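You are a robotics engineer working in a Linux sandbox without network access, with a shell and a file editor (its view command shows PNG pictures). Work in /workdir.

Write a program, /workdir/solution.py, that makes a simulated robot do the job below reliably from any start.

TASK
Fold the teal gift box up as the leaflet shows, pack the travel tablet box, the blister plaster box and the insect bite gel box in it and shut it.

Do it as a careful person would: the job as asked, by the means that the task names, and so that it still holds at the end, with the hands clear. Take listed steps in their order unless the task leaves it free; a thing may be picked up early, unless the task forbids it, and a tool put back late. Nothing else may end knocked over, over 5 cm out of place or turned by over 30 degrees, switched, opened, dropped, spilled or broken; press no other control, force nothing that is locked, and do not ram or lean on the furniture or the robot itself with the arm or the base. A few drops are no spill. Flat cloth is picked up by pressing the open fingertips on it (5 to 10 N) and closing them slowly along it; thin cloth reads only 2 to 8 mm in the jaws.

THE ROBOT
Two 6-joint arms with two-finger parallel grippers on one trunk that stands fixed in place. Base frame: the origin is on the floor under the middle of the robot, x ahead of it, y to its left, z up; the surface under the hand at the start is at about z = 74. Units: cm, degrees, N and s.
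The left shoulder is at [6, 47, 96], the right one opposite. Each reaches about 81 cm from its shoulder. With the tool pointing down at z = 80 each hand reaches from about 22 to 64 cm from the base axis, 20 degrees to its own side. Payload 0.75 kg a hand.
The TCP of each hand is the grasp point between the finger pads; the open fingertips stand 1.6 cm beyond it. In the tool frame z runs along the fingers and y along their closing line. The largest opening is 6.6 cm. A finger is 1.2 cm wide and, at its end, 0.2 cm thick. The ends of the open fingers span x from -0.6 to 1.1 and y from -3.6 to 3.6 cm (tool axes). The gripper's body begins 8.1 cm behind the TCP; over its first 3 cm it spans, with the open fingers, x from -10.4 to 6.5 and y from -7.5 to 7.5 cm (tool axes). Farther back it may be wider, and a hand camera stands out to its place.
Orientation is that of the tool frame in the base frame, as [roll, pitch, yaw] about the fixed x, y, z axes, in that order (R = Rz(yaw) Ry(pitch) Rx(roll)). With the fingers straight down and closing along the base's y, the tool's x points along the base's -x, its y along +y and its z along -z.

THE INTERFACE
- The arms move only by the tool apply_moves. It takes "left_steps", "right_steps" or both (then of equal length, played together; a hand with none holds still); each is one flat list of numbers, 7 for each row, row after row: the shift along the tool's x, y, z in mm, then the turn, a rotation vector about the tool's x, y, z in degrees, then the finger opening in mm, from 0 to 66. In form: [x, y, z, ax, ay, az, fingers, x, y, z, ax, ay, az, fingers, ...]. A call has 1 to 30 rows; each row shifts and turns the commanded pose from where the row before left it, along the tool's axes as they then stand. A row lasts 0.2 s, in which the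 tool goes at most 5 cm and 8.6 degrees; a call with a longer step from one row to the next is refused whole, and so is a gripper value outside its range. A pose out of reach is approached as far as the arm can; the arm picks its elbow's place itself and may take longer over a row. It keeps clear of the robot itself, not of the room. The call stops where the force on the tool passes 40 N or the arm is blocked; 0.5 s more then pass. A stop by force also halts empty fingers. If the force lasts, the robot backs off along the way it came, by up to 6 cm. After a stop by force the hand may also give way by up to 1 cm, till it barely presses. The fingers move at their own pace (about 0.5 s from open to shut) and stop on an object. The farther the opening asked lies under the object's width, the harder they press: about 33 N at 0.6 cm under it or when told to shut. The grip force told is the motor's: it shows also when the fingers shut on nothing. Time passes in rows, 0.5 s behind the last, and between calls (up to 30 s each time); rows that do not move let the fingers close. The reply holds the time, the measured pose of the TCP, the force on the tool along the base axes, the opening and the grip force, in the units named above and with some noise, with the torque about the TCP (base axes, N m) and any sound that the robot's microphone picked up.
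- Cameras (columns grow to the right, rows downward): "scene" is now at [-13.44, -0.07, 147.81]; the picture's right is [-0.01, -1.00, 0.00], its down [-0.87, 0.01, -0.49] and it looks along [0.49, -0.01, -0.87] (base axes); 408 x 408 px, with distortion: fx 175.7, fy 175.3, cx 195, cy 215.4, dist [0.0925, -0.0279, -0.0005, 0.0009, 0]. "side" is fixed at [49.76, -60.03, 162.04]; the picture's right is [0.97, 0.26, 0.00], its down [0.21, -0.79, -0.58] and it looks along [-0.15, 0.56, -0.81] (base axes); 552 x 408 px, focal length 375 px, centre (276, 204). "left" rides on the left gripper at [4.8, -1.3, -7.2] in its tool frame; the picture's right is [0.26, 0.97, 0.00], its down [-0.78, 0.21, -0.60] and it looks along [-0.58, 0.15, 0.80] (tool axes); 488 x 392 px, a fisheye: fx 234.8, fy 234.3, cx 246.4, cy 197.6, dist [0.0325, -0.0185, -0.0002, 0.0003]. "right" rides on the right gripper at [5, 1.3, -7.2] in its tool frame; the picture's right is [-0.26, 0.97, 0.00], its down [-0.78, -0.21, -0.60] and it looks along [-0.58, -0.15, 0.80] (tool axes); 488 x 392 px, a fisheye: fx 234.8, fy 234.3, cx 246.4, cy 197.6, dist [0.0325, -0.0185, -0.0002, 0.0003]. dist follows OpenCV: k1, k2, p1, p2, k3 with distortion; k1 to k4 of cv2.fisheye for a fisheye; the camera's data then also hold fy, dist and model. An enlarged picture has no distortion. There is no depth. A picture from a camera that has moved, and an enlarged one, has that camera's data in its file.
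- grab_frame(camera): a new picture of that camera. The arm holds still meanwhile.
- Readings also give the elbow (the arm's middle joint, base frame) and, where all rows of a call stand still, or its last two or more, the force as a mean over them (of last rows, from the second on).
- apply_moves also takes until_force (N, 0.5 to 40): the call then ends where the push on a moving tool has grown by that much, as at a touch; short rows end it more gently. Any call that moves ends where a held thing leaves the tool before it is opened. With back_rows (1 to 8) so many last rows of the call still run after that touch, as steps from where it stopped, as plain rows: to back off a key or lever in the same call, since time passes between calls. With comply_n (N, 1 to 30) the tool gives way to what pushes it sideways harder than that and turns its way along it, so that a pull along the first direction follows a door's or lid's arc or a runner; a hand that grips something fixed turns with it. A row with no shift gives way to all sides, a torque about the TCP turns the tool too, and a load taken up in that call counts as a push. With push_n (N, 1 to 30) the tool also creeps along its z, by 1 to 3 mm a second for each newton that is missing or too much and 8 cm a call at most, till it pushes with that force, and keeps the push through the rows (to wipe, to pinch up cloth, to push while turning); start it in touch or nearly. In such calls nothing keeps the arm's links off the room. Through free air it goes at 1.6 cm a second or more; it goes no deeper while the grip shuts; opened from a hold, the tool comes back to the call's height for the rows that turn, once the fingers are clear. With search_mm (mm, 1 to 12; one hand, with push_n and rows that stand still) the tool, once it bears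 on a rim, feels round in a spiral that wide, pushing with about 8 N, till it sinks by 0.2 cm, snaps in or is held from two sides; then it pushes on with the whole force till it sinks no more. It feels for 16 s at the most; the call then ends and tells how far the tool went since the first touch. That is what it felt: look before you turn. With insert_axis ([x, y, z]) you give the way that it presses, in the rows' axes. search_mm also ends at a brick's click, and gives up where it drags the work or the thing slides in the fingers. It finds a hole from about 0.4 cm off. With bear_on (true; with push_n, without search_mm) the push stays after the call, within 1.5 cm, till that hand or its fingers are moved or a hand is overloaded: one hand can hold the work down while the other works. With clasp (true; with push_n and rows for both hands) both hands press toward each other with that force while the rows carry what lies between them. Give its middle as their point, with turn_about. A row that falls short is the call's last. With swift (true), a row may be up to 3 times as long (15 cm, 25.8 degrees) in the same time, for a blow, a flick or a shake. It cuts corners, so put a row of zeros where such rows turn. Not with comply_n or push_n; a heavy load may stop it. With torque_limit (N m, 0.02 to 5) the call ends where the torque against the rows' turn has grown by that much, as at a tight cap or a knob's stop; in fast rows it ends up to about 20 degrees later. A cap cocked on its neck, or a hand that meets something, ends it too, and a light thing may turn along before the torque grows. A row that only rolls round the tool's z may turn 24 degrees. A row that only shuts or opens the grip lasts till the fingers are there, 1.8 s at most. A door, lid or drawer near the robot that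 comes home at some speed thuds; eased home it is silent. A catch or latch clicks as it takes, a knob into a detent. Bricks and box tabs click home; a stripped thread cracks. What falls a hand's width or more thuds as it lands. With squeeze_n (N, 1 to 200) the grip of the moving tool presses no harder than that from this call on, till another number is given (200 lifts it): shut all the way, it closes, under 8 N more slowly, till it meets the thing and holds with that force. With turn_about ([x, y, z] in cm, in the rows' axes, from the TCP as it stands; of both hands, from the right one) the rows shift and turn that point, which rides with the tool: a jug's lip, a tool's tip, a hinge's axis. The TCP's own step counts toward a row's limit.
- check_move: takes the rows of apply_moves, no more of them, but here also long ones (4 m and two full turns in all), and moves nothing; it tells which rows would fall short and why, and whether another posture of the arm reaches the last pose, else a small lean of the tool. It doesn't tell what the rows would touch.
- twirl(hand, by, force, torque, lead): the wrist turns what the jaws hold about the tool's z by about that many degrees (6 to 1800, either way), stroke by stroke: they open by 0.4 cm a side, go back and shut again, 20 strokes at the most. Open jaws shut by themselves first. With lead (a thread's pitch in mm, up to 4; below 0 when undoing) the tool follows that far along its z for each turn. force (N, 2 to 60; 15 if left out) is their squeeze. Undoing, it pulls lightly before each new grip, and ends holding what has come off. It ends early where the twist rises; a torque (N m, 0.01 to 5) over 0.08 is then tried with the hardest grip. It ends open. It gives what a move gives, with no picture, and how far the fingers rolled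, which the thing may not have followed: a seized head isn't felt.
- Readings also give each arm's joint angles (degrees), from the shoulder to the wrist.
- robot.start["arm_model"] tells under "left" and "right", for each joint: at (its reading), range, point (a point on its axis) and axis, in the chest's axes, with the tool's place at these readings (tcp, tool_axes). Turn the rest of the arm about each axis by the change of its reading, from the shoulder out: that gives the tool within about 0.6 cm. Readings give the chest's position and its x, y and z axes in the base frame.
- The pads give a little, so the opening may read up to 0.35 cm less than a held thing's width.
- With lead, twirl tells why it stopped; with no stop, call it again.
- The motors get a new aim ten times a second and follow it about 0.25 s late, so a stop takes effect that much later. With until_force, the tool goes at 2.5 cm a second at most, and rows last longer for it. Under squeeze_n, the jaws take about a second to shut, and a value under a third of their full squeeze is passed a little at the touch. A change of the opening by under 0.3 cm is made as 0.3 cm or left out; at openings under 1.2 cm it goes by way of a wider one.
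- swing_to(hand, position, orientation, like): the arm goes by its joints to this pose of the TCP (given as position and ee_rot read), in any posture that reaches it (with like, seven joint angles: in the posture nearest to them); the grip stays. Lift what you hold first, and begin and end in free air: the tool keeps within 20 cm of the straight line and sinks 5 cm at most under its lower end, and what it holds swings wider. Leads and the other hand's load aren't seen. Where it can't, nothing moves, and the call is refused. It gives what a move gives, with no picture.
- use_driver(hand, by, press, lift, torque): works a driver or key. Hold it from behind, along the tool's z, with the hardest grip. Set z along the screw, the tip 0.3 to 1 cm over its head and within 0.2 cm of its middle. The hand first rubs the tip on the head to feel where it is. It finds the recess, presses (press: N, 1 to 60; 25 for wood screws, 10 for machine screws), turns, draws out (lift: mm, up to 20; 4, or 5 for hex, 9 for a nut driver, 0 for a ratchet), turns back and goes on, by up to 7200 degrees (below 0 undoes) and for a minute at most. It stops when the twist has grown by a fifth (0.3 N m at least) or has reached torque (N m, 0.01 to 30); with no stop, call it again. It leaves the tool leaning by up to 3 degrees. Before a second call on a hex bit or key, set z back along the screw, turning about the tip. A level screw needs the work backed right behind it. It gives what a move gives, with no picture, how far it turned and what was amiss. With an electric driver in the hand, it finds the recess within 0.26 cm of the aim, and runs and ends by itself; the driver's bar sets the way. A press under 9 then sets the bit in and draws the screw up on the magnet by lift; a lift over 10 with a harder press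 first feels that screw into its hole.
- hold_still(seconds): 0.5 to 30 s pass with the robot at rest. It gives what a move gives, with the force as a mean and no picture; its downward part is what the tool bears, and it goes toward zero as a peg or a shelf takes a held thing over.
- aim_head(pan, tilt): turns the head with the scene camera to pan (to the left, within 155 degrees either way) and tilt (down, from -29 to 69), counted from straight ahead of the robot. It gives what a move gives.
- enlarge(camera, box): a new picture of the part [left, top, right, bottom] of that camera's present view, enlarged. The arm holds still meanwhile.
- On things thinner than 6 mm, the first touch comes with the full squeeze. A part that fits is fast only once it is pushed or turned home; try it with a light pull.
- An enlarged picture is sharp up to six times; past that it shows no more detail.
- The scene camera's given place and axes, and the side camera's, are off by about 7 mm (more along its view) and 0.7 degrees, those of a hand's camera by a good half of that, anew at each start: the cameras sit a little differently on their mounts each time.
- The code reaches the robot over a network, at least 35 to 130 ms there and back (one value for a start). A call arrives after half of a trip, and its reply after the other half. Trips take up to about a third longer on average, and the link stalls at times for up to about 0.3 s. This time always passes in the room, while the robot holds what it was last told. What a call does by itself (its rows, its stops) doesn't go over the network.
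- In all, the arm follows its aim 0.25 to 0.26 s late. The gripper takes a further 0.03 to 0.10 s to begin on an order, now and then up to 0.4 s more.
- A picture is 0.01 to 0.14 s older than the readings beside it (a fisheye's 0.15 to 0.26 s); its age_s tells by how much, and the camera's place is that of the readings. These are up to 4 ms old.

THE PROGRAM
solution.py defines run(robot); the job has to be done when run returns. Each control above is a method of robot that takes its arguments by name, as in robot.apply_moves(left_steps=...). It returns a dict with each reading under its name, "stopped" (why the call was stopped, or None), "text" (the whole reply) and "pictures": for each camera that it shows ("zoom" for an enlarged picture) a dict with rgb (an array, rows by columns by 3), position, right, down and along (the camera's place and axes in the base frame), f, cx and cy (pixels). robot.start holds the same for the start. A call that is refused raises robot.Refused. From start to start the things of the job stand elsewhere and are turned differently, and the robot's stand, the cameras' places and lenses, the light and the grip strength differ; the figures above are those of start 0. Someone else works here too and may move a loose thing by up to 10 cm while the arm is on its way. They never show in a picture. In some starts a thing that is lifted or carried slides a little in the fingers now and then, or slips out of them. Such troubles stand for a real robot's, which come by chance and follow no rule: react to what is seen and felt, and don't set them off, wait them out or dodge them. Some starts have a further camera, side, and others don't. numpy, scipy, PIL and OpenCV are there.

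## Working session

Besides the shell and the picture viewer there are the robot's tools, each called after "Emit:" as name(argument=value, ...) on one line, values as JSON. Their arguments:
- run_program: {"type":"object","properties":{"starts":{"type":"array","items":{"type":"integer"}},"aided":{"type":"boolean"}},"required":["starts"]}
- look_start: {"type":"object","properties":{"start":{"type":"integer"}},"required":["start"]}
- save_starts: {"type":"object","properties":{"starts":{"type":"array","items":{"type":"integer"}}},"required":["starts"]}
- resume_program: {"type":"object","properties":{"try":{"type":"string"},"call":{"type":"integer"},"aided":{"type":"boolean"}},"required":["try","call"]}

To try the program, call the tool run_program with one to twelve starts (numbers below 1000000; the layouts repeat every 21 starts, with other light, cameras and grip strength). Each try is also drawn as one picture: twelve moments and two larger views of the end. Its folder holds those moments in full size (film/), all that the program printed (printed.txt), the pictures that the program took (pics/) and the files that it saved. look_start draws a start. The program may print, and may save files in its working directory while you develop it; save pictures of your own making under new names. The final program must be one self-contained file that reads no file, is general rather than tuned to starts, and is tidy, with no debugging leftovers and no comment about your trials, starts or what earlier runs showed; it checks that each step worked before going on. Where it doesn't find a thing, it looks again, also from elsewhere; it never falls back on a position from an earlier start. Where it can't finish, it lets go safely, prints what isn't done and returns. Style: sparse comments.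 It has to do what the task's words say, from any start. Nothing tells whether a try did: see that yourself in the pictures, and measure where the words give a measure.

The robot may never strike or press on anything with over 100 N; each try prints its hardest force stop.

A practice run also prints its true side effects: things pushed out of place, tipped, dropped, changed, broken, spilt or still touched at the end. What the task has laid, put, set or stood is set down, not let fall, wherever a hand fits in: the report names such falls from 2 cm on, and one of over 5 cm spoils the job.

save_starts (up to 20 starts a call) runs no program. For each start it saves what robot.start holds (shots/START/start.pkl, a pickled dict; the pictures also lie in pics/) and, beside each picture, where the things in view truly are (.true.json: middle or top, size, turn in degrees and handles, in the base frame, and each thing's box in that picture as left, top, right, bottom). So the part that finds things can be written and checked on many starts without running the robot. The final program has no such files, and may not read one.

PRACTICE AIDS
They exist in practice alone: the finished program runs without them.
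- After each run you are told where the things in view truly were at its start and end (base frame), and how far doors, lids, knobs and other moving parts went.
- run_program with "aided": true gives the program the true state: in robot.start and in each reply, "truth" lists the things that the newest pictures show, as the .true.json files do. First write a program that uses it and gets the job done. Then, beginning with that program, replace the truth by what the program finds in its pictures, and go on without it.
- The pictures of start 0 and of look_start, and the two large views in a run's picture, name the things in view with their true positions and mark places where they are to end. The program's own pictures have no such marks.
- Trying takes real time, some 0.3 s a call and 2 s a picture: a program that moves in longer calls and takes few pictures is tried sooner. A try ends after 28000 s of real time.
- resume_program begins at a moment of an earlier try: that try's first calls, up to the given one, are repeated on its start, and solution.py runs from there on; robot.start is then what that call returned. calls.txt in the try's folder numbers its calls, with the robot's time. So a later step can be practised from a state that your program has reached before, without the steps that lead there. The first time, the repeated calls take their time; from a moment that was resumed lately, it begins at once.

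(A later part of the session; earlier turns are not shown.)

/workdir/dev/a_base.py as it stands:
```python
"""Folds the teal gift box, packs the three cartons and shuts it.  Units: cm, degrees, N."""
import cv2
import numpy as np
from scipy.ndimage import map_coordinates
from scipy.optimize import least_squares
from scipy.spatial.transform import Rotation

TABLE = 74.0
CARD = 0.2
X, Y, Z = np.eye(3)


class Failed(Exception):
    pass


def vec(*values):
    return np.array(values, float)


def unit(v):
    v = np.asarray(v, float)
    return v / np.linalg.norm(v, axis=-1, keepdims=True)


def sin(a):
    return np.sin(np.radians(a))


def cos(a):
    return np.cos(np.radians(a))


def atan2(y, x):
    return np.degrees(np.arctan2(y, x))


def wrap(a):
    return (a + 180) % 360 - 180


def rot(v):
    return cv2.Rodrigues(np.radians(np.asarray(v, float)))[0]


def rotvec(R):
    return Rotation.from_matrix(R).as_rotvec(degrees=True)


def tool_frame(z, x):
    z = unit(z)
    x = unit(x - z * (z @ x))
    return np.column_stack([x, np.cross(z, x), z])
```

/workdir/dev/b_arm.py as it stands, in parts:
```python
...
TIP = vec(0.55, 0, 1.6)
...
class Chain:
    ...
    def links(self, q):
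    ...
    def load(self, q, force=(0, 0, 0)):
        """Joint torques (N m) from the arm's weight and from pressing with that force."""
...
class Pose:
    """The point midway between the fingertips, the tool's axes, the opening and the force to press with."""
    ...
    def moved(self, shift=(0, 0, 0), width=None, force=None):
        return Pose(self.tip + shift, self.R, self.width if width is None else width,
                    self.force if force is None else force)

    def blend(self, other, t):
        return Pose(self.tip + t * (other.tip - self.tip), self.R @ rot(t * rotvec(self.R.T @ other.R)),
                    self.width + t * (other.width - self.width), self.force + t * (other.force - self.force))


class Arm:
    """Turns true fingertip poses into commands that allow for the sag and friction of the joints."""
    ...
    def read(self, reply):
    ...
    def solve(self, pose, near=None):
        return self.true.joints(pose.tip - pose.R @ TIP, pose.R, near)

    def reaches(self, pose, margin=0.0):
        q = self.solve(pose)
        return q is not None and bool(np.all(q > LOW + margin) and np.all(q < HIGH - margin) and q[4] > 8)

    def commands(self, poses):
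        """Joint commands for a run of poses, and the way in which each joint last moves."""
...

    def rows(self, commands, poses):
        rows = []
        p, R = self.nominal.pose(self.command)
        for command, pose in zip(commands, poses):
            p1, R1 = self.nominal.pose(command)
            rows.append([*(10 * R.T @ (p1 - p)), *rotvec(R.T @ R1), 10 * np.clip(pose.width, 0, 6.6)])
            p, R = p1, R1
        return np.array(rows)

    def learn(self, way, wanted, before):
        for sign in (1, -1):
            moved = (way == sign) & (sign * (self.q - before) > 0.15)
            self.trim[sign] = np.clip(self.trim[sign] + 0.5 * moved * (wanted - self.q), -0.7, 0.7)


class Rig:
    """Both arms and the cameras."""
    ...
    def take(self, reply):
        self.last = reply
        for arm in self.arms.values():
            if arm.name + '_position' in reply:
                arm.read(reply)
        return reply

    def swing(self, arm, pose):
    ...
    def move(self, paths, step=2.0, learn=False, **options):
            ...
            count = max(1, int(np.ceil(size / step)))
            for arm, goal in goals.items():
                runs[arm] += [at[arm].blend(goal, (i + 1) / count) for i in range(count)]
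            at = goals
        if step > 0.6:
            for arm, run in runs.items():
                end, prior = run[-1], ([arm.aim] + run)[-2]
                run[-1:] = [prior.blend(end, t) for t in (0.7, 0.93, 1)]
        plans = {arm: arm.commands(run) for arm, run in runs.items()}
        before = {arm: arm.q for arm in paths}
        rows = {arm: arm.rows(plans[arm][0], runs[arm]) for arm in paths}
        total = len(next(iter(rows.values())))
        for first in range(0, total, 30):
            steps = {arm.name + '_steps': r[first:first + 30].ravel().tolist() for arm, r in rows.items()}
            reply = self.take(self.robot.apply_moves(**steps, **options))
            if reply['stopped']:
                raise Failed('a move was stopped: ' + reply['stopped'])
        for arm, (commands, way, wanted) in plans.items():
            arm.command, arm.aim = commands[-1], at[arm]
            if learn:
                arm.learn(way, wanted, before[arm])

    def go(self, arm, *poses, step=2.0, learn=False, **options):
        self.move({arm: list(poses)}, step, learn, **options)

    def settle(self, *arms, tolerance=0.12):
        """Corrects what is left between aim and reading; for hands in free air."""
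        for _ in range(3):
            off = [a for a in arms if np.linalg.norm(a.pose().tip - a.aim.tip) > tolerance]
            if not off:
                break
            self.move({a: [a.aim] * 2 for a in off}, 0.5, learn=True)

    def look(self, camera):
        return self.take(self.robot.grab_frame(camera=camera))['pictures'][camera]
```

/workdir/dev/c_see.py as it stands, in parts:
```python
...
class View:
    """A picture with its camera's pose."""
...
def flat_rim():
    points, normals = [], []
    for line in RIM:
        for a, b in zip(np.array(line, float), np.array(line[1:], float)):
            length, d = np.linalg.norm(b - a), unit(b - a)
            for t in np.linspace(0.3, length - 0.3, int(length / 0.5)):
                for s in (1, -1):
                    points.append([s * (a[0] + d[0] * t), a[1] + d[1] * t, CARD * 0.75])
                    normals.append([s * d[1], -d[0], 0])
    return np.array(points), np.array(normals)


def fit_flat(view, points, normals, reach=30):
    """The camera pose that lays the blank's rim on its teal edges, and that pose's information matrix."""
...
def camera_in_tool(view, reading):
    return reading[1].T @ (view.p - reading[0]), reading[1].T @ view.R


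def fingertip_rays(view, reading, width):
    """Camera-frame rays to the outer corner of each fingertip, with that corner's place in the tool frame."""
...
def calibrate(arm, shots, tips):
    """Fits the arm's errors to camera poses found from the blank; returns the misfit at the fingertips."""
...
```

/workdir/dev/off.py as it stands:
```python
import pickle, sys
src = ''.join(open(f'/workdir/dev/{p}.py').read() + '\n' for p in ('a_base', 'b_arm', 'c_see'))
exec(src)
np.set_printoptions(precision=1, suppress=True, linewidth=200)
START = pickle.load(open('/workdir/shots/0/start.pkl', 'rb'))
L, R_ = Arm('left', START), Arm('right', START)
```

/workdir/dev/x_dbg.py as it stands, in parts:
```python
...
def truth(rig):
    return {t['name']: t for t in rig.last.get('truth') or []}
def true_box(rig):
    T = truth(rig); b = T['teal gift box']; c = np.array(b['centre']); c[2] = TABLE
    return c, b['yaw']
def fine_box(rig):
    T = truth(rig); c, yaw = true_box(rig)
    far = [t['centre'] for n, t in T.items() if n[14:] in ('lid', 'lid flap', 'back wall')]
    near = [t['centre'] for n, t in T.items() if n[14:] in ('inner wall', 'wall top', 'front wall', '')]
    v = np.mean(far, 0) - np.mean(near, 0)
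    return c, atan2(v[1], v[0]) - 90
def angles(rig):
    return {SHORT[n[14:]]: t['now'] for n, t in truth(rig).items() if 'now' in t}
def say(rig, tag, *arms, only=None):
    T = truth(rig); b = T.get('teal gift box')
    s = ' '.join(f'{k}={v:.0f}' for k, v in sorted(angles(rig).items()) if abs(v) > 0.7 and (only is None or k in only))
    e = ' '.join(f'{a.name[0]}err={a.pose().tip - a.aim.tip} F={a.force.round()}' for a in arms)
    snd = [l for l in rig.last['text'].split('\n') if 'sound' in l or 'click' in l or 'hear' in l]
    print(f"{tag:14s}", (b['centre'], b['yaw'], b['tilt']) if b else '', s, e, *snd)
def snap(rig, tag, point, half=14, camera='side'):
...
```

View /workdir/v/tops.png

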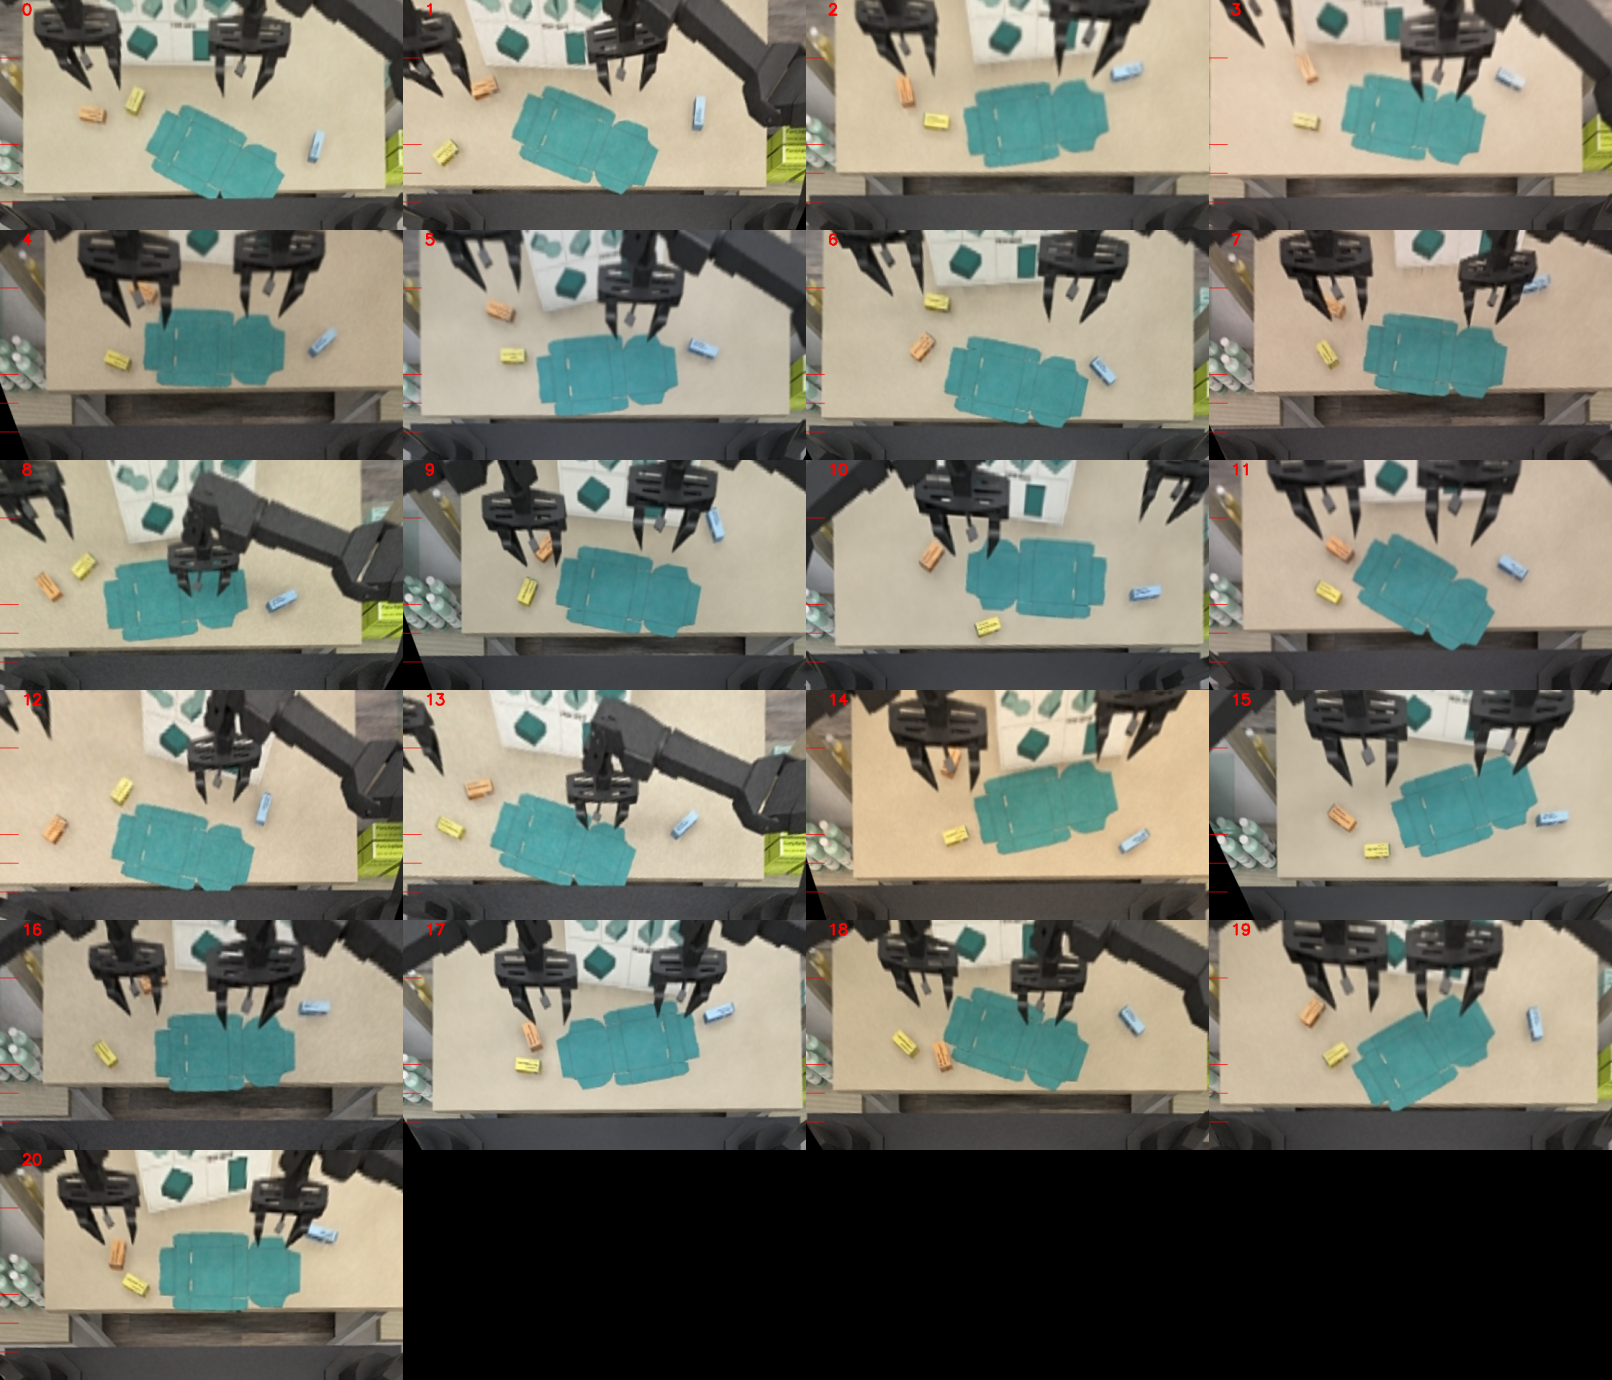

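```bash
cd /workdir && python3 - <<'E'
s=open('dev/a_base.py').read().replace("CARD = 0.2","CARD = 0.3")
open('dev/a_base.py','w').write(s)
s=open('dev/c_see.py').read().replace("CARD * 0.75","0.15")
open('dev/c_see.py','w').write(s)
s=open('dev/b_arm.py').read()
a=s.index("    def rows(self, commands, poses):"); b=s.index("    def learn(self")
s=s[:a]+'''    def row(self, before, after, width):
        (p, R), (p1, R1) = self.nominal.pose(before), self.nominal.pose(after)
        return vec(*(10 * R.T @ (p1 - p)), *rotvec(R.T @ R1), 10 * np.clip(width, 0, 6.6))

'''+s[b:]
a=s.index("        plans = {arm: arm.commands(run)"); b=s.index("    def go(self")
s=s[:a]+'''        plans = {arm: arm.commands(run) for arm, run in runs.items()}
        before = {arm: arm.q for arm in paths}
        self.play({arm: [(q, p.width) for q, p in zip(plans[arm][0], runs[arm])] for arm in paths}, options)
        for arm, (_, way, wanted) in plans.items():
            arm.aim = at[arm]
            if learn:
                arm.learn(way, wanted, before[arm])

    def play(self, queue, options):
        """Sends joint commands as rows, halving those that are too long."""
        while any(queue.values()):
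            rows, i = {arm: [] for arm in queue}, 0
            while i < min(30, len(next(iter(queue.values())))):
                last = {arm: todo[i - 1][0] if i else arm.command for arm, todo in queue.items()}
                row = {arm: arm.row(last[arm], *todo[i]) for arm, todo in queue.items()}
                if any(np.linalg.norm(r[:3]) > 48 or np.linalg.norm(r[3:6]) > 8.3 for r in row.values()):
                    for arm, todo in queue.items():
                        todo.insert(i, ((last[arm] + todo[i][0]) / 2, todo[i][1]))
                    continue
                for arm in queue:
                    rows[arm] += row[arm].tolist()
                i += 1
            stopped = self.take(self.robot.apply_moves(**{a.name + '_steps': r for a, r in rows.items()},
                                                       **options))['stopped']
            if stopped:
                for arm in queue:
                    self.resume(arm)
                raise Stopped(stopped)
            for arm, todo in queue.items():
                arm.command = todo[i - 1][0]
                del todo[:i]

    def resume(self, arm):
        arm.command, arm.aim = arm.q.copy(), arm.pose()

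    def travel(self, *goals):
        """Goes by the joints through free air to (arm, pose) goals."""
        paths = {}
        for arm, goal in goals:
            start, end = arm.solve(arm.aim, arm.q), arm.solve(goal)
            if end is None:
                raise Failed('a pose is out of reach of the %s arm' % arm.name)
            paths[arm] = []
            for t in np.linspace(0, 1, 7)[1:-1]:
                p, R = arm.true.pose((arm.q if start is None else start) * (1 - t) + end * t)
                pose = arm.aim.blend(goal, t)
                bent = Pose(p + R @ TIP, R, pose.width)
                bent = bent.moved(Z * max(0, pose.tip[2] - bent.tip[2]))
                paths[arm].append(bent if arm.reaches(bent) else Pose(p + R @ TIP, R, pose.width))
            paths[arm].append(goal)
        self.move(paths, 2.8, learn=True)

'''+s[b:]
open('dev/b_arm.py','w').write(s)
s=open('dev/a_base.py').read().replace("def vec(","class Stopped(Failed):\n    pass\n\n\ndef vec(",1)
open('dev/a_base.py','w').write(s)
E
cat > dev/d_fold.py <<'E'
# ---------------------------------------------------------------- the box

class Box:
    """The base's frame: u toward the robot, v toward the lid, so mirrored when the lid lies to the left."""

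    def __init__(self, centre, yaw):
        self.c, self.yaw = vec(centre[0], centre[1], TABLE), yaw
        self.flip = 1 if cos(yaw) < 0 else -1
        self.A = rot(Z * yaw) @ np.diag([self.flip, 1, 1])

    def at(self, *p):
        return self.c + self.A @ vec(*p)

    def dir(self, *p):
        return self.A @ vec(*p)


class Crease:
    """Tool poses in the plane across a crease: points are (outward, up), a positive tilt leans over the box."""

    def __init__(self, box, origin, out, along, lean, camera):
        self.origin, self.out, self.along = box.at(*origin, 0), box.dir(*out, 0), box.dir(*along, 0)
        self.lean, self.camera = lean, camera

    def pose(self, point, tilt, width, finger, force=(0, 0)):
        across = self.out * cos(tilt) + Z * sin(tilt)
        down = self.out * sin(tilt) - Z * cos(tilt)
        R = tool_frame(down * cos(self.lean) - self.along * sin(self.lean), self.along * self.camera)
        tip = (self.origin + self.out * point[0] + Z * point[1] - finger * across * (width / 2 + 0.07)
               - down * 0.49 * abs(sin(self.lean)))
        return Pose(tip, R, width, self.out * force[0] + Z * force[1])


def polar(radius, angle):
    return vec(radius * cos(angle), radius * sin(angle))


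def leaning(arm, tip, tilt, width=0.0):
    radial = unit((tip - arm.shoulder) * [1, 1, 0])
    return Pose(tip + Z * 0.49 * sin(tilt), tool_frame(radial * sin(tilt) - Z * cos(tilt), -radial), width)


def reaching(arm, tip, width=0.0, margin=6):
    """The most upright pose in which the arm reaches that point with ease, or None."""
    for tilt in range(5, 46, 5):
        pose = leaning(arm, tip, tilt, width)
        if arm.reaches(pose, margin):
            return pose


class Folder:
    """The steps that move the card."""

    def clear(self, *arms, height=11):
        self.rig.move({a: [a.aim.moved(force=0 * Z),
                           a.aim.moved(Z * max(0, TABLE + height - a.aim.tip[2]), force=0 * Z)] for a in arms})

    def park(self, *arms):
        self.clear(*arms)
        self.rig.travel(*[(a, a.park) for a in arms])

    def approach(self, arm, pose, height=11, above=1.2):
        self.clear(arm, height=height)
        self.rig.travel((arm, pose.moved(Z * (TABLE + height - pose.tip[2]), force=0 * Z)))
        self.rig.go(arm, pose.moved(Z * above, force=0 * Z), learn=True)
        self.rig.settle(arm)

    def drag(self, goal):
        """Presses on the flat blank and slides it, with both hands where it has to turn."""
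        rig, start = self.rig, self.box
        stages = [Box(start.c + t * (goal.c - start.c), start.yaw + t * wrap(goal.yaw - start.yaw))
                  for t in np.linspace(0, 1, 6)]

        def track(arm, u, v):
            points = [box.at(u, v, CARD) for box in stages]
            tilts = [reaching(arm, p) for p in points]
            if min(p[0] for p in points) > self.edge + 2.5 and all(tilts):
                tilt = max(np.degrees(np.arccos(-p.R[2, 2])) for p in tilts)
                return [leaning(arm, p, tilt) for p in points]

        def first(arm, spots):
            return next(filter(None, (track(arm, *spot) for spot in spots)), None)

        tracks = {self.front: first(self.front, [(u, v) for v in (-10, -5) for u in (0, 5, -5)]),
                  self.back: first(self.back, [(u, v) for v in (19, 23, 15) for u in (0, 5, -5)])}
        if not all(tracks.values()):
            stages = [Box(box.c + t * X * 2, start.yaw) for t, box in zip(np.linspace(0, 1, 6), stages)]
            arm = min(tracks, key=lambda a: np.linalg.norm(a.shoulder - start.c))
            tracks = {arm: first(arm, [(u, v) for v in (3, -3) for u in (0, -5)])}
            if not tracks[arm]:
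                raise Failed('the blank is out of reach')
        rig.travel(*[(a, t[0].moved(6 * Z)) for a, t in tracks.items()])
        rig.move({a: [t[0].moved(Z)] for a, t in tracks.items()}, learn=True)
        rig.move({a: [t[0], t[0].moved(force=-11 * Z)] for a, t in tracks.items()}, 0.4)
        rig.move({a: [p.moved(force=-11 * Z + 4 * unit(p.tip - q.tip + 1e-6)) for q, p in zip(t, t[1:])]
                  for a, t in tracks.items()}, 0.8)
        rig.move({a: [a.pose().moved(force=-4 * Z), a.pose().moved(Z)] for a in tracks}, 0.5)
        self.park(*tracks)

    def hold(self, arm, u, v, lean, width=0.0):
        side = 1 if arm is self.back else -1
        R = tool_frame(self.box.dir(0, -side * sin(lean), -cos(lean)), self.box.dir(0, side, 0))
        pose = Pose(self.box.at(u, v, CARD + 0.49 * sin(lean)), R, width)
        self.approach(arm, pose)
        self.rig.go(arm, pose, pose.moved(force=-22 * Z), step=0.4)

    def prise(self, arm, crease, length, turn=42):
        """Lifts a flat panel: one tip presses beside the crease, the other squeezes the edge and rolls up."""
        rig = self.rig
        width = min(6.6, length + 2)
        inset = 0.4 * (width - length) + 0.1
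        down = crease.pose((-inset, CARD - 0.05), -2.5, width, -1)
        self.approach(arm, down)
        rig.go(arm, down, down.moved(force=-22 * Z), step=0.4)
        tight = crease.pose((-inset, CARD - 0.05), -2.5, length + inset - 0.1, -1, (0, -22))
        rig.go(arm, tight, step=0.2)
        rig.go(arm, tight.moved(width=length - 2), step=0.3, squeeze_n=13)
        if arm.width > length - 0.6:
            insets = np.interp(np.linspace(0, turn, 6), [0, 10, 22], [inset, inset * 0.9, 0.15])
            rig.go(arm, *[crease.pose((-d, CARD - 0.05), t, length + d - 0.3, -1, (0, -22)).moved(width=length - 2)
                          for t, d in zip(np.linspace(0, turn, 6)[1:], insets[1:])], step=0.6)
        lifted = arm.width > length - 1.0
        self.note('prised', arm)
        loose = crease.pose((-0.3, CARD), turn, length + 0.6, -1, (0, -6))
        rig.go(arm, loose, loose.moved(Z, force=0 * Z), step=0.4, squeeze_n=200)
        return lifted

    def push(self, arm, crease, length, top):
        """Swings a panel that stands a little up over to that angle with the outer finger."""
        rig, grip = self.rig, length * 0.62

        def arc(angle, force):
            if angle < 75:
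                depth = np.interp(angle, [16, 40, 75], [length * sin(16) - 0.1, 1.2, length - grip])
                point = polar(length, angle) - polar(depth, 75)
            else:
                point = polar(grip, angle) + polar(0.15, angle - 90)
            return crease.pose(point + [0, 0.15], np.interp(angle, [90, 150], [-8, -3]), 6.0, 1,
                               polar(force, max(angle, 50) + 90))

        rig.go(arm, crease.pose((length + 1.2, 2.5), -8, 6.0, 1), crease.pose((length + 0.6, 0.8), -8, 6.0, 1))
        rig.go(arm, crease.pose((length + 0.2, 0.25), -8, 6.0, 1), arc(16, 0), arc(16, 4), step=0.3)
        rig.go(arm, *[arc(a, np.interp(a, [16, 30, 150, 180], [4, 5, 6, 9])) for a in np.linspace(20, top, 16)],
               step=0.6)
        self.note('pushed', arm)
        rig.go(arm, *[arc(a, 0).moved(Z * (top - a) / 50) for a in np.linspace(top, 90, 4)], step=1.2)

    def side_crease(self, side):
        return Crease(self.box, (8.65 * side, -3.5), (side, 0), (0, -1), 22, -1)

    def fold_ear(self, arm, side, end, wall, top=168):
        """Sweeps an ear round with one fingertip, low down so as not to tip the side over."""
        box = self.box
        R = tool_frame(box.dir(0, -end * sin(22), -cos(22)), box.dir(0, -end, 0))

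        def arc(angle, lift=0.0):
            height = np.interp(angle, [60, 135], [1.5, 3.3])
            gap = np.interp(angle, [-40, 0, 45, 90, 135, 170], [0.5, 0.15, 0.45, 0.6, 0.85, 0.85])
            along, inward = polar(4.0, angle) + polar(gap, angle - 90)
            u = 8.65 + (height + (angle > 100)) * cos(wall) - inward - 1.57
            return Pose(box.at(side * u, end * (7.3 + along), height + 0.2 + lift), R, 3.0)

        self.approach(arm, arc(-42), above=0.3)
        self.rig.go(arm, *[arc(a) for a in np.linspace(-42, top, 15)], step=0.8)
        self.note('ear', arm)
        self.rig.go(arm, *[arc(a, (top - a) / 40) for a in np.linspace(top, 95, 4)], step=1.2)

    def front_crease(self, v=-7.65):
        return Crease(self.box, (0, v), (0, -1), (1, 0), 4, 1)

    def roll_front(self, arm):
        """Raises the front wall with the inner finger, curls the inner wall over and squeezes it home."""
        rig, crease = self.rig, self.front_crease()

        def on_wall(wall, roll, radius):
            return (polar(4.8, wall) + polar(0.7, wall + roll * 0.53) + polar(radius, wall + roll)
                    + polar(0.2, wall + roll - 90) + [0, 0.15])

        def under(wall, roll, depth, force):
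            point = on_wall(wall, roll, 4.5) - polar(depth, 78) - [0.15, 0]
            return crease.pose(point, -38, 0, -1, polar(force, 150))

        start = crease.pose((10.8, 0.3), -38, 0, -1)
        self.approach(arm, start, above=0.6)
        rig.go(arm, start, under(0, 10, 0.6, 0), under(0, 10, 0.6, 3), step=0.3)
        rig.go(arm, under(5, 22, 0.7, 3), under(15, 33, 1.0, 3), under(28, 45, 1.7, 3), step=0.6)
        self.note('under', arm)
        for wall, roll, width in ((42, 55, 4), (54, 68, 6), (62, 85, 6), (66, 103, 5.5)):
            rig.go(arm, crease.pose(on_wall(wall, roll, 2.7), -38, width, -1, polar(3, wall + roll + 100)), step=0.7)
            self.note('curl', arm)
        for wall, roll in ((72, 108), (82, 110), (90, 115), (91, 130), (91, 150), (91, 168), (91, 180)):
            inner = on_wall(wall, roll, 2.7)
            outer = polar(np.interp(roll, [108, 115, 150], [3.4, 3.0, 2.2]), wall) + polar(0.15, wall - 90) + [0, 0.15]
            span = outer - inner
            rig.go(arm, crease.pose(inner, atan2(span[1], span[0]), np.linalg.norm(span) - 0.14, -1, (-2, -3)), step=0.4)
            self.note('tuck', arm)
        rig.go(arm, arm.aim.moved(width=0), arm.aim.moved(width=0), squeeze_n=200)
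        self.note('squeeze', arm)
        rig.go(arm, arm.aim.moved(width=3.0, force=0 * Z))
        self.note('open', arm)
E
cat > dev/d_job0.py <<'E'
class Job(Folder):
    def __init__(s, robot):
        s.rig = Rig(robot); s.edge = 30
    def note(s, tag, *arms): say(s.rig, tag, *arms)
    def locate(s):
        s.box = Box(*fine_box(s.rig)); return s.box
    def setup(s):
        rig = s.rig; box = s.locate()
        s.front, s.back = (rig.arms['left'], rig.arms['right'])[::box.flip]
        P, N = flat_rim(); P = P @ box.A.T + box.c; N = N @ box.A.T
        for arm in rig.arms.values():
            sg = np.sign(arm.shoulder[1]); arm.park = Pose(vec(36, 33 * sg, 93), tool_frame(-Z, -X), 6.6)
            rig.swing(arm, arm.park)
        for arm in rig.arms.values():
            sg = np.sign(arm.shoulder[1]); shots, tips = [], []
            for dx, dy, h, tx, ty, turn in [(0, 10, 16, 0, 15, 0), (-6, 8, 10, 15, 0, -60), (2, 6, 9, 0, 35, -100), (2, 2, 10, 20, 40, -40), (-4, 0, 9, 10, 25, 50), (0, 8, 12, -5, 10, 90)]:
                z = unit([np.tan(np.radians(tx)), -sg * np.tan(np.radians(ty)), -1])
                pose = Pose(box.c + vec(dx, sg * dy, h), tool_frame(z, rot(Z * turn * sg) @ -X), 6.6)
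                while not arm.reaches(pose, 3): pose = pose.moved(unit((arm.shoulder - pose.tip) * [1, 1, 0]))
                rig.go(arm, pose, step=2.5, learn=True); e0 = arm.pose().tip - pose.tip
                v = View(rig.look(arm.name)); ct = camera_in_tool(v, arm.reading); f = fit_flat(v, P, N)
                tips += [(*x, ct) for x in fingertip_rays(v, arm.reading, arm.width)]
                if f: shots.append((arm.q, ct, *f))
            m = calibrate(arm, shots, tips); print(arm.errors, np.abs(m).mean(0), len(shots), len(tips))
            arm.aim = arm.pose(); rig.travel((arm, arm.park))
E
python3 - <<'E'
s=open('/workdir/dev/x_dbg.py').read()
a=s.index("def fine_box"); b=s.index("def angles")
s=s[:a]+'''def fine_box(rig):
    T = truth(rig); c, yaw = true_box(rig)
    spots = {'right side': (8.65, 0), 'left side': (-8.65, 0), 'front wall': (0, -7.65), 'back wall': (0, 7.65)}
    A = angles(rig)
    if abs(A.get('FW', 9)) < 2: spots['wall top'] = (0, -12.45)
    if abs(A.get('BW', 9)) < 2: spots['lid'] = (0, 12.45)
    if abs(A.get('BW', 9)) < 2 and abs(A.get('LID', 9)) < 2: spots['lid flap'] = (0, 26.77)
    P = [((0, 0), c[:2])] + [(p, T['teal gift box ' + n]['pivot'][:2]) for n, p in spots.items() if 'teal gift box ' + n in T]
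    a, b = (np.array([complex(*x[i]) for x in P]) for i in (0, 1))
    if len(P) < 3: return c, yaw
    r = ((b - b.mean()) * np.conj(a - a.mean())).sum(); r /= abs(r); m = b.mean() - r * a.mean()
    return vec(m.real, m.imag, TABLE), np.degrees(np.angle(r))
'''+s[b:]
s=s.replace("""e = ' '.join(f'{a.name[0]}err={a.pose().tip - a.aim.tip} F={a.force.round()}' for a in arms)""","""e = ' '.join(f'{a.name[0]}err={a.pose().tip - a.aim.tip} F={a.force.round()} w={a.width}' for a in arms)""")
s=s.replace("""print(f"{tag:14s}", (b['centre'], b['yaw'], b['tilt']) if b else '', s, e, *snd)""","""print(f"{tag:8s}", (*b['centre'], b['yaw'], b['tilt']) if b else '', s, e, *snd)""")
open('/workdir/dev/x_dbg.py','w').write(s)
E
cat > dev/harness.py <<'E'
"""Kinematic dry run: reach margins and clearances."""
import pickle, sys
from scipy.spatial import cKDTree
exec(''.join(open(f'/workdir/dev/{p}.py').read() + '\n' for p in ('a_base', 'b_arm', 'c_see', 'd_fold')))
np.set_printoptions(precision=1, suppress=True, linewidth=200)
START = pickle.load(open('/workdir/shots/0/start.pkl', 'rb'))
def slab(x, y, z, d=0.9):
    g = [np.linspace(a, b, max(2, int(abs(b - a) / d) + 1)) for a, b in (x, y, z)]
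    P = np.stack(np.meshgrid(*g, indexing='ij'), -1); m = np.ones(P.shape[:3], bool); m[1:-1, 1:-1, 1:-1] = False
    return P[m]
def body(name):
    s = 1 if name == 'right' else -1
    return np.vstack([slab((-2, 2.5), (-7.5, 7.5), (-11, -8.1)), slab((3.8, 6.5), (s * 1.3 - 2.3, s * 1.3 + 2.3), (-10, -6.5)), slab((-11.3, -6), (-2.2, 2.2), (-14, -9)),
                      slab((-6, 3), (-2.5, 2.5), (-22, -11), 1.3)])
def fingers(w):
    P = []
    for d in np.arange(0, 9.7, 0.5):
        for s in (1, -1):
            x0, x1 = max(0.05 - 0.39 * d, -2.3), min(1.03 + 0.21 * d, 2.3)
            for x in np.linspace(x0, x1, 4):
                for y in (0.07 + 0.12 * d, 0.17 + 0.49 * min(d, 4.7)): P.append((x, s * (w / 2 + y), 1.6 - d))
    return np.array(P)
BODY = {n: body(n) for n in ('left', 'right')}
def cloud(arm, pose, q):
    o = pose.tip - pose.R @ TIP; P = arm.true.links(q)[3]
    fore = np.array([P[2] + t * (P[4] - P[2]) + d for t in np.linspace(0, 1, 16) for d in np.vstack([np.eye(3), -np.eye(3)]) * 3])
    return fingers(pose.width) @ pose.R.T + o, np.vstack([BODY[arm.name] @ pose.R.T + o, fore])
class DryRig(Rig):
    def __init__(s):
        s.arms = {n: Arm(n, START) for n in ('left', 'right')}; s.log = []; s.rows = 0
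    def play(s, queue, options): s.rows += len(next(iter(queue.values()))) + 3
    def settle(s, *a, **k): pass
    def move(s, paths, step=2.0, learn=False, **o):
        at = {a: a.aim for a in s.arms.values()}; q = {a: a.q for a in at}
        Rig.move(s, paths, step, False, **o)
        for goals in zip(*paths.values()):
            start = dict(at)
            for t in (0.34, 0.67, 1):
                for a, g in zip(paths, goals):
                    at[a] = start[a].blend(g, t); q[a] = a.solve(at[a], q[a])
                s.log.append((dict(at), dict(q), list(paths)))
        for a in paths: a.q = q[a]; a.width = 9
class Dry(Folder):
    def __init__(s, c, yaw):
        s.rig = DryRig(); s.box = Box(c, yaw); s.edge = 30; s.card = np.zeros((1, 3))
        s.front, s.back = (s.rig.arms['left'], s.rig.arms['right'])[::s.box.flip]
        for a in s.rig.arms.values():
            a.aim = a.park = Pose(vec(36, 33 * np.sign(a.shoulder[1]), 93), tool_frame(-Z, -X), 6.6); a.q = a.solve(a.aim)
    def note(s, *a): pass
    def report(s, tag):
        log, s.rig.log = s.rig.log, []; out = f'{tag:12s} {s.rig.rows * 0.2:4.0f}s'; s.rig.rows = 0
        gap, low, card, fing = 99, 99, 99, 99; T = cKDTree(s.card)
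        for at, q, moving in log:
            C = {a: cloud(a, at[a], q[a]) for a in at}; A, B = (np.vstack(c) for c in C.values())
            gap = min(gap, cKDTree(A).query(B, distance_upper_bound=12)[0].min())
            for a in moving:
                low = min(low, C[a][1][:, 2].min() - TABLE); card = min(card, T.query(C[a][1])[0].min()); fing = min(fing, T.query(C[a][0])[0].min())
        for a in s.rig.arms.values():
            Q = np.array([q[a] for _, q, m in log if a in m])
            if len(Q): out += f' | {a.name[0]} q2<{Q[:, 1].max():.0f} q4[{Q[:, 3].min():.0f},{Q[:, 3].max():.0f}] q5[{Q[:, 4].min():.0f},{Q[:, 4].max():.0f}] q6[{Q[:, 5].min():.0f},{Q[:, 5].max():.0f}]'
        print(out, f'| hands {gap:.1f} low {low:.1f} body-card {card:.1f} finger-card {fing:.1f}')
    def attempt(s, tag, f, *a, **k):
        try: f(*a, **k)
        except Failed as e: print('   FAILED', tag, e)
        s.report(tag)
    def walls(s, *slabs):
        s.card = np.vstack([slab(*x, d=0.5) for x in slabs]) @ s.box.A.T + s.box.c
E
cat > dev/h1.py <<'E'
exec(open('/workdir/dev/harness.py').read())
for c in ((42, 6), (45, 6)):
    j = Dry(c, 180); F, B = j.front, j.back; print(c)
    j.attempt('hold', j.hold, B, 0, 4.5, 33)
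    for side in (-1, 1):
        j.attempt('prise', j.prise, F, j.side_crease(side), 4.8); j.attempt('push', j.push, F, j.side_crease(side), 4.8, 145)
        j.walls(((-9.2, -8.8), (-13, 12.7), (0, 4.8)))
    j.walls(((-9.2, -8.8), (-7.3, 12.7), (0, 4.8)), ((9.2, 8.8), (-7.3, 12.7), (0, 4.8)))
    for side in (-1, 1): j.attempt('f ear', j.fold_ear, F, side, -1, 80)
    j.attempt('park', j.park, B)
    j.walls(((-9.2, -8.8), (-7.3, 7.3), (0, 4.8)), ((9.2, 8.8), (-7.3, 7.3), (0, 4.8)), ((3, 9), (-8, -7), (0, 5)), ((-3, -9), (-8, -7), (0, 5)))
    j.attempt('hold', j.hold, F, 0, -4.5, 25)
    for side in (-1, 1): j.attempt('b ear', j.fold_ear, B, side, 1, 80)
    j.attempt('park', j.park, F)
    j.walls(((-9.2, -8.8), (-7.3, 7.3), (0, 4.8)), ((9.2, 8.8), (-7.3, 7.3), (0, 4.8)), ((3.4, 9), (8, 7), (0, 5)), ((-3.4, -9), (8, 7), (0, 5)))
    j.attempt('hold', j.hold, B, 0, 4.5, 33)
    j.walls(((-9.2, -8.8), (-7.3, 7.3), (0, 4.8)), ((9.2, 8.8), (-7.3, 7.3), (0, 4.8)), ((3, 9), (-8, -7), (0, 5)), ((-3, -9), (-8, -7), (0, 5)))
    j.attempt('prise', j.prise, F, j.front_crease(-12.45), 5.2); j.attempt('roll', j.roll_front, F)
E
python3 dev/h1.py
```

```text
(42, 6)
hold           11s | r q2<51 q4[0,39] q5[37,68] q6[-72,25] | hands 99.0 low 4.1 body-card 87.4 finger-card 85.3
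   FAILED prise a pose is out of reach of the left arm
prise          13s | l q2<59 q4[0,24] q5[57,70] q6[25,116] | hands 5.5 low 5.6 body-card 95.6 finger-card 89.9
push           11s | l q2<62 q4[24,27] q5[48,71] q6[109,114] | hands 2.8 low 5.9 body-card 94.3 finger-card 87.7
prise          21s | l q2<49 q4[21,44] q5[20,75] q6[105,124] | hands 2.4 low 2.9 body-card 5.3 finger-card 0.1
push           13s | l q2<37 q4[23,40] q5[14,57] q6[109,118] | hands 1.9 low 5.9 body-card 7.8 finger-card 7.0
f ear          17s | l q2<48 q4[17,30] q5[24,61] q6[97,122] | hands 2.1 low 7.1 body-card 6.2 finger-card 0.2
f ear          15s | l q2<37 q4[24,44] q5[24,52] q6[90,111] | hands 2.4 low 7.1 body-card 6.2 finger-card 0.2
park            7s | r q2<51 q4[0,39] q5[37,68] q6[-72,25] | hands 5.7 low 4.1 body-card 3.1 finger-card 6.3
hold           14s | l q2<40 q4[25,35] q5[35,48] q6[-79,111] | hands 99.0 low 5.3 body-card 3.2 finger-card 0.1
b ear          17s | r q2<63 q4[0,23] q5[48,71] q6[25,128] | hands 1.8 low 7.1 body-card 6.2 finger-card 0.2
b ear          15s | r q2<50 q4[19,28] q5[29,59] q6[116,131] | hands 0.5 low 7.1 body-card 6.2 finger-card 0.2
park            7s | l q2<40 q4[0,35] q5[35,68] q6[-79,25] | hands 3.5 low 5.3 body-card 3.2 finger-card 0.5
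hold           14s | r q2<51 q4[19,39] q5[37,50] q6[-72,128] | hands 99.0 low 4.1 body-card 3.7 finger-card 0.2
prise          19s | l q2<57 q4[-29,0] q5[40,92] q6[25,56] | hands 0.2 low 4.1 body-card 0.7 finger-card 0.6
roll           37s | l q2<55 q4[-30,73] q5[32,99] q6[-47,56] | hands 0.2 low 3.1 body-card 1.7 finger-card 0.7
(45, 6)
hold           11s | r q2<55 q4[0,37] q5[41,68] q6[-70,25] | hands 99.0 low 4.1 body-card 88.8 finger-card 86.8
   FAILED prise a pose is out of reach of the left arm
prise          13s | l q2<67 q4[0,22] q5[65,78] q6[25,117] | hands 5.5 low 5.6 body-card 97.1 finger-card 91.6
   FAILED push a pose is out of reach of the left arm
push            0s | hands 99.0 low 99.0 body-card 99.0 finger-card 99.0
prise          22s | l q2<65 q4[21,42] q5[23,80] q6[106,121] | hands 1.2 low 2.9 body-card 3.0 finger-card 0.1
push           13s | l q2<41 q4[23,38] q5[17,60] q6[108,115] | hands 1.9 low 5.9 body-card 7.8 finger-card 7.0
f ear          17s | l q2<53 q4[18,28] q5[28,66] q6[98,119] | hands 2.1 low 7.1 body-card 6.2 finger-card 0.2
f ear          15s | l q2<41 q4[23,40] q5[27,56] q6[92,110] | hands 2.4 low 7.1 body-card 6.2 finger-card 0.2
park            7s | r q2<55 q4[0,37] q5[41,68] q6[-70,25] | hands 5.7 low 4.1 body-card 3.1 finger-card 6.3
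hold           14s | l q2<44 q4[25,33] q5[39,51] q6[-78,110] | hands 99.0 low 5.3 body-card 3.2 finger-card 0.1
   FAILED b ear a pose is out of reach of the right arm
b ear           1s | r q2<-0 q4[0,0] q5[68,68] q6[25,25] | hands 99.0 low 27.1 body-card 34.0 finger-card 31.6
b ear          17s | r q2<48 q4[0,27] q5[32,68] q6[25,129] | hands 0.5 low 7.1 body-card 6.2 finger-card 0.2
park            7s | l q2<44 q4[0,33] q5[39,68] q6[-78,25] | hands 3.5 low 5.3 body-card 3.2 finger-card 0.5
hold           14s | r q2<55 q4[19,37] q5[41,54] q6[-70,127] | hands 99.0 low 4.1 body-card 3.7 finger-card 0.2
prise          20s | l q2<61 q4[-30,0] q5[43,95] q6[25,52] | hands 0.2 low 4.1 body-card 0.7 finger-card 0.6
roll           37s | l q2<59 q4[-31,67] q5[35,102] q6[-41,51] | hands 0.2 low 3.1 body-card 1.7 finger-card 0.7
```

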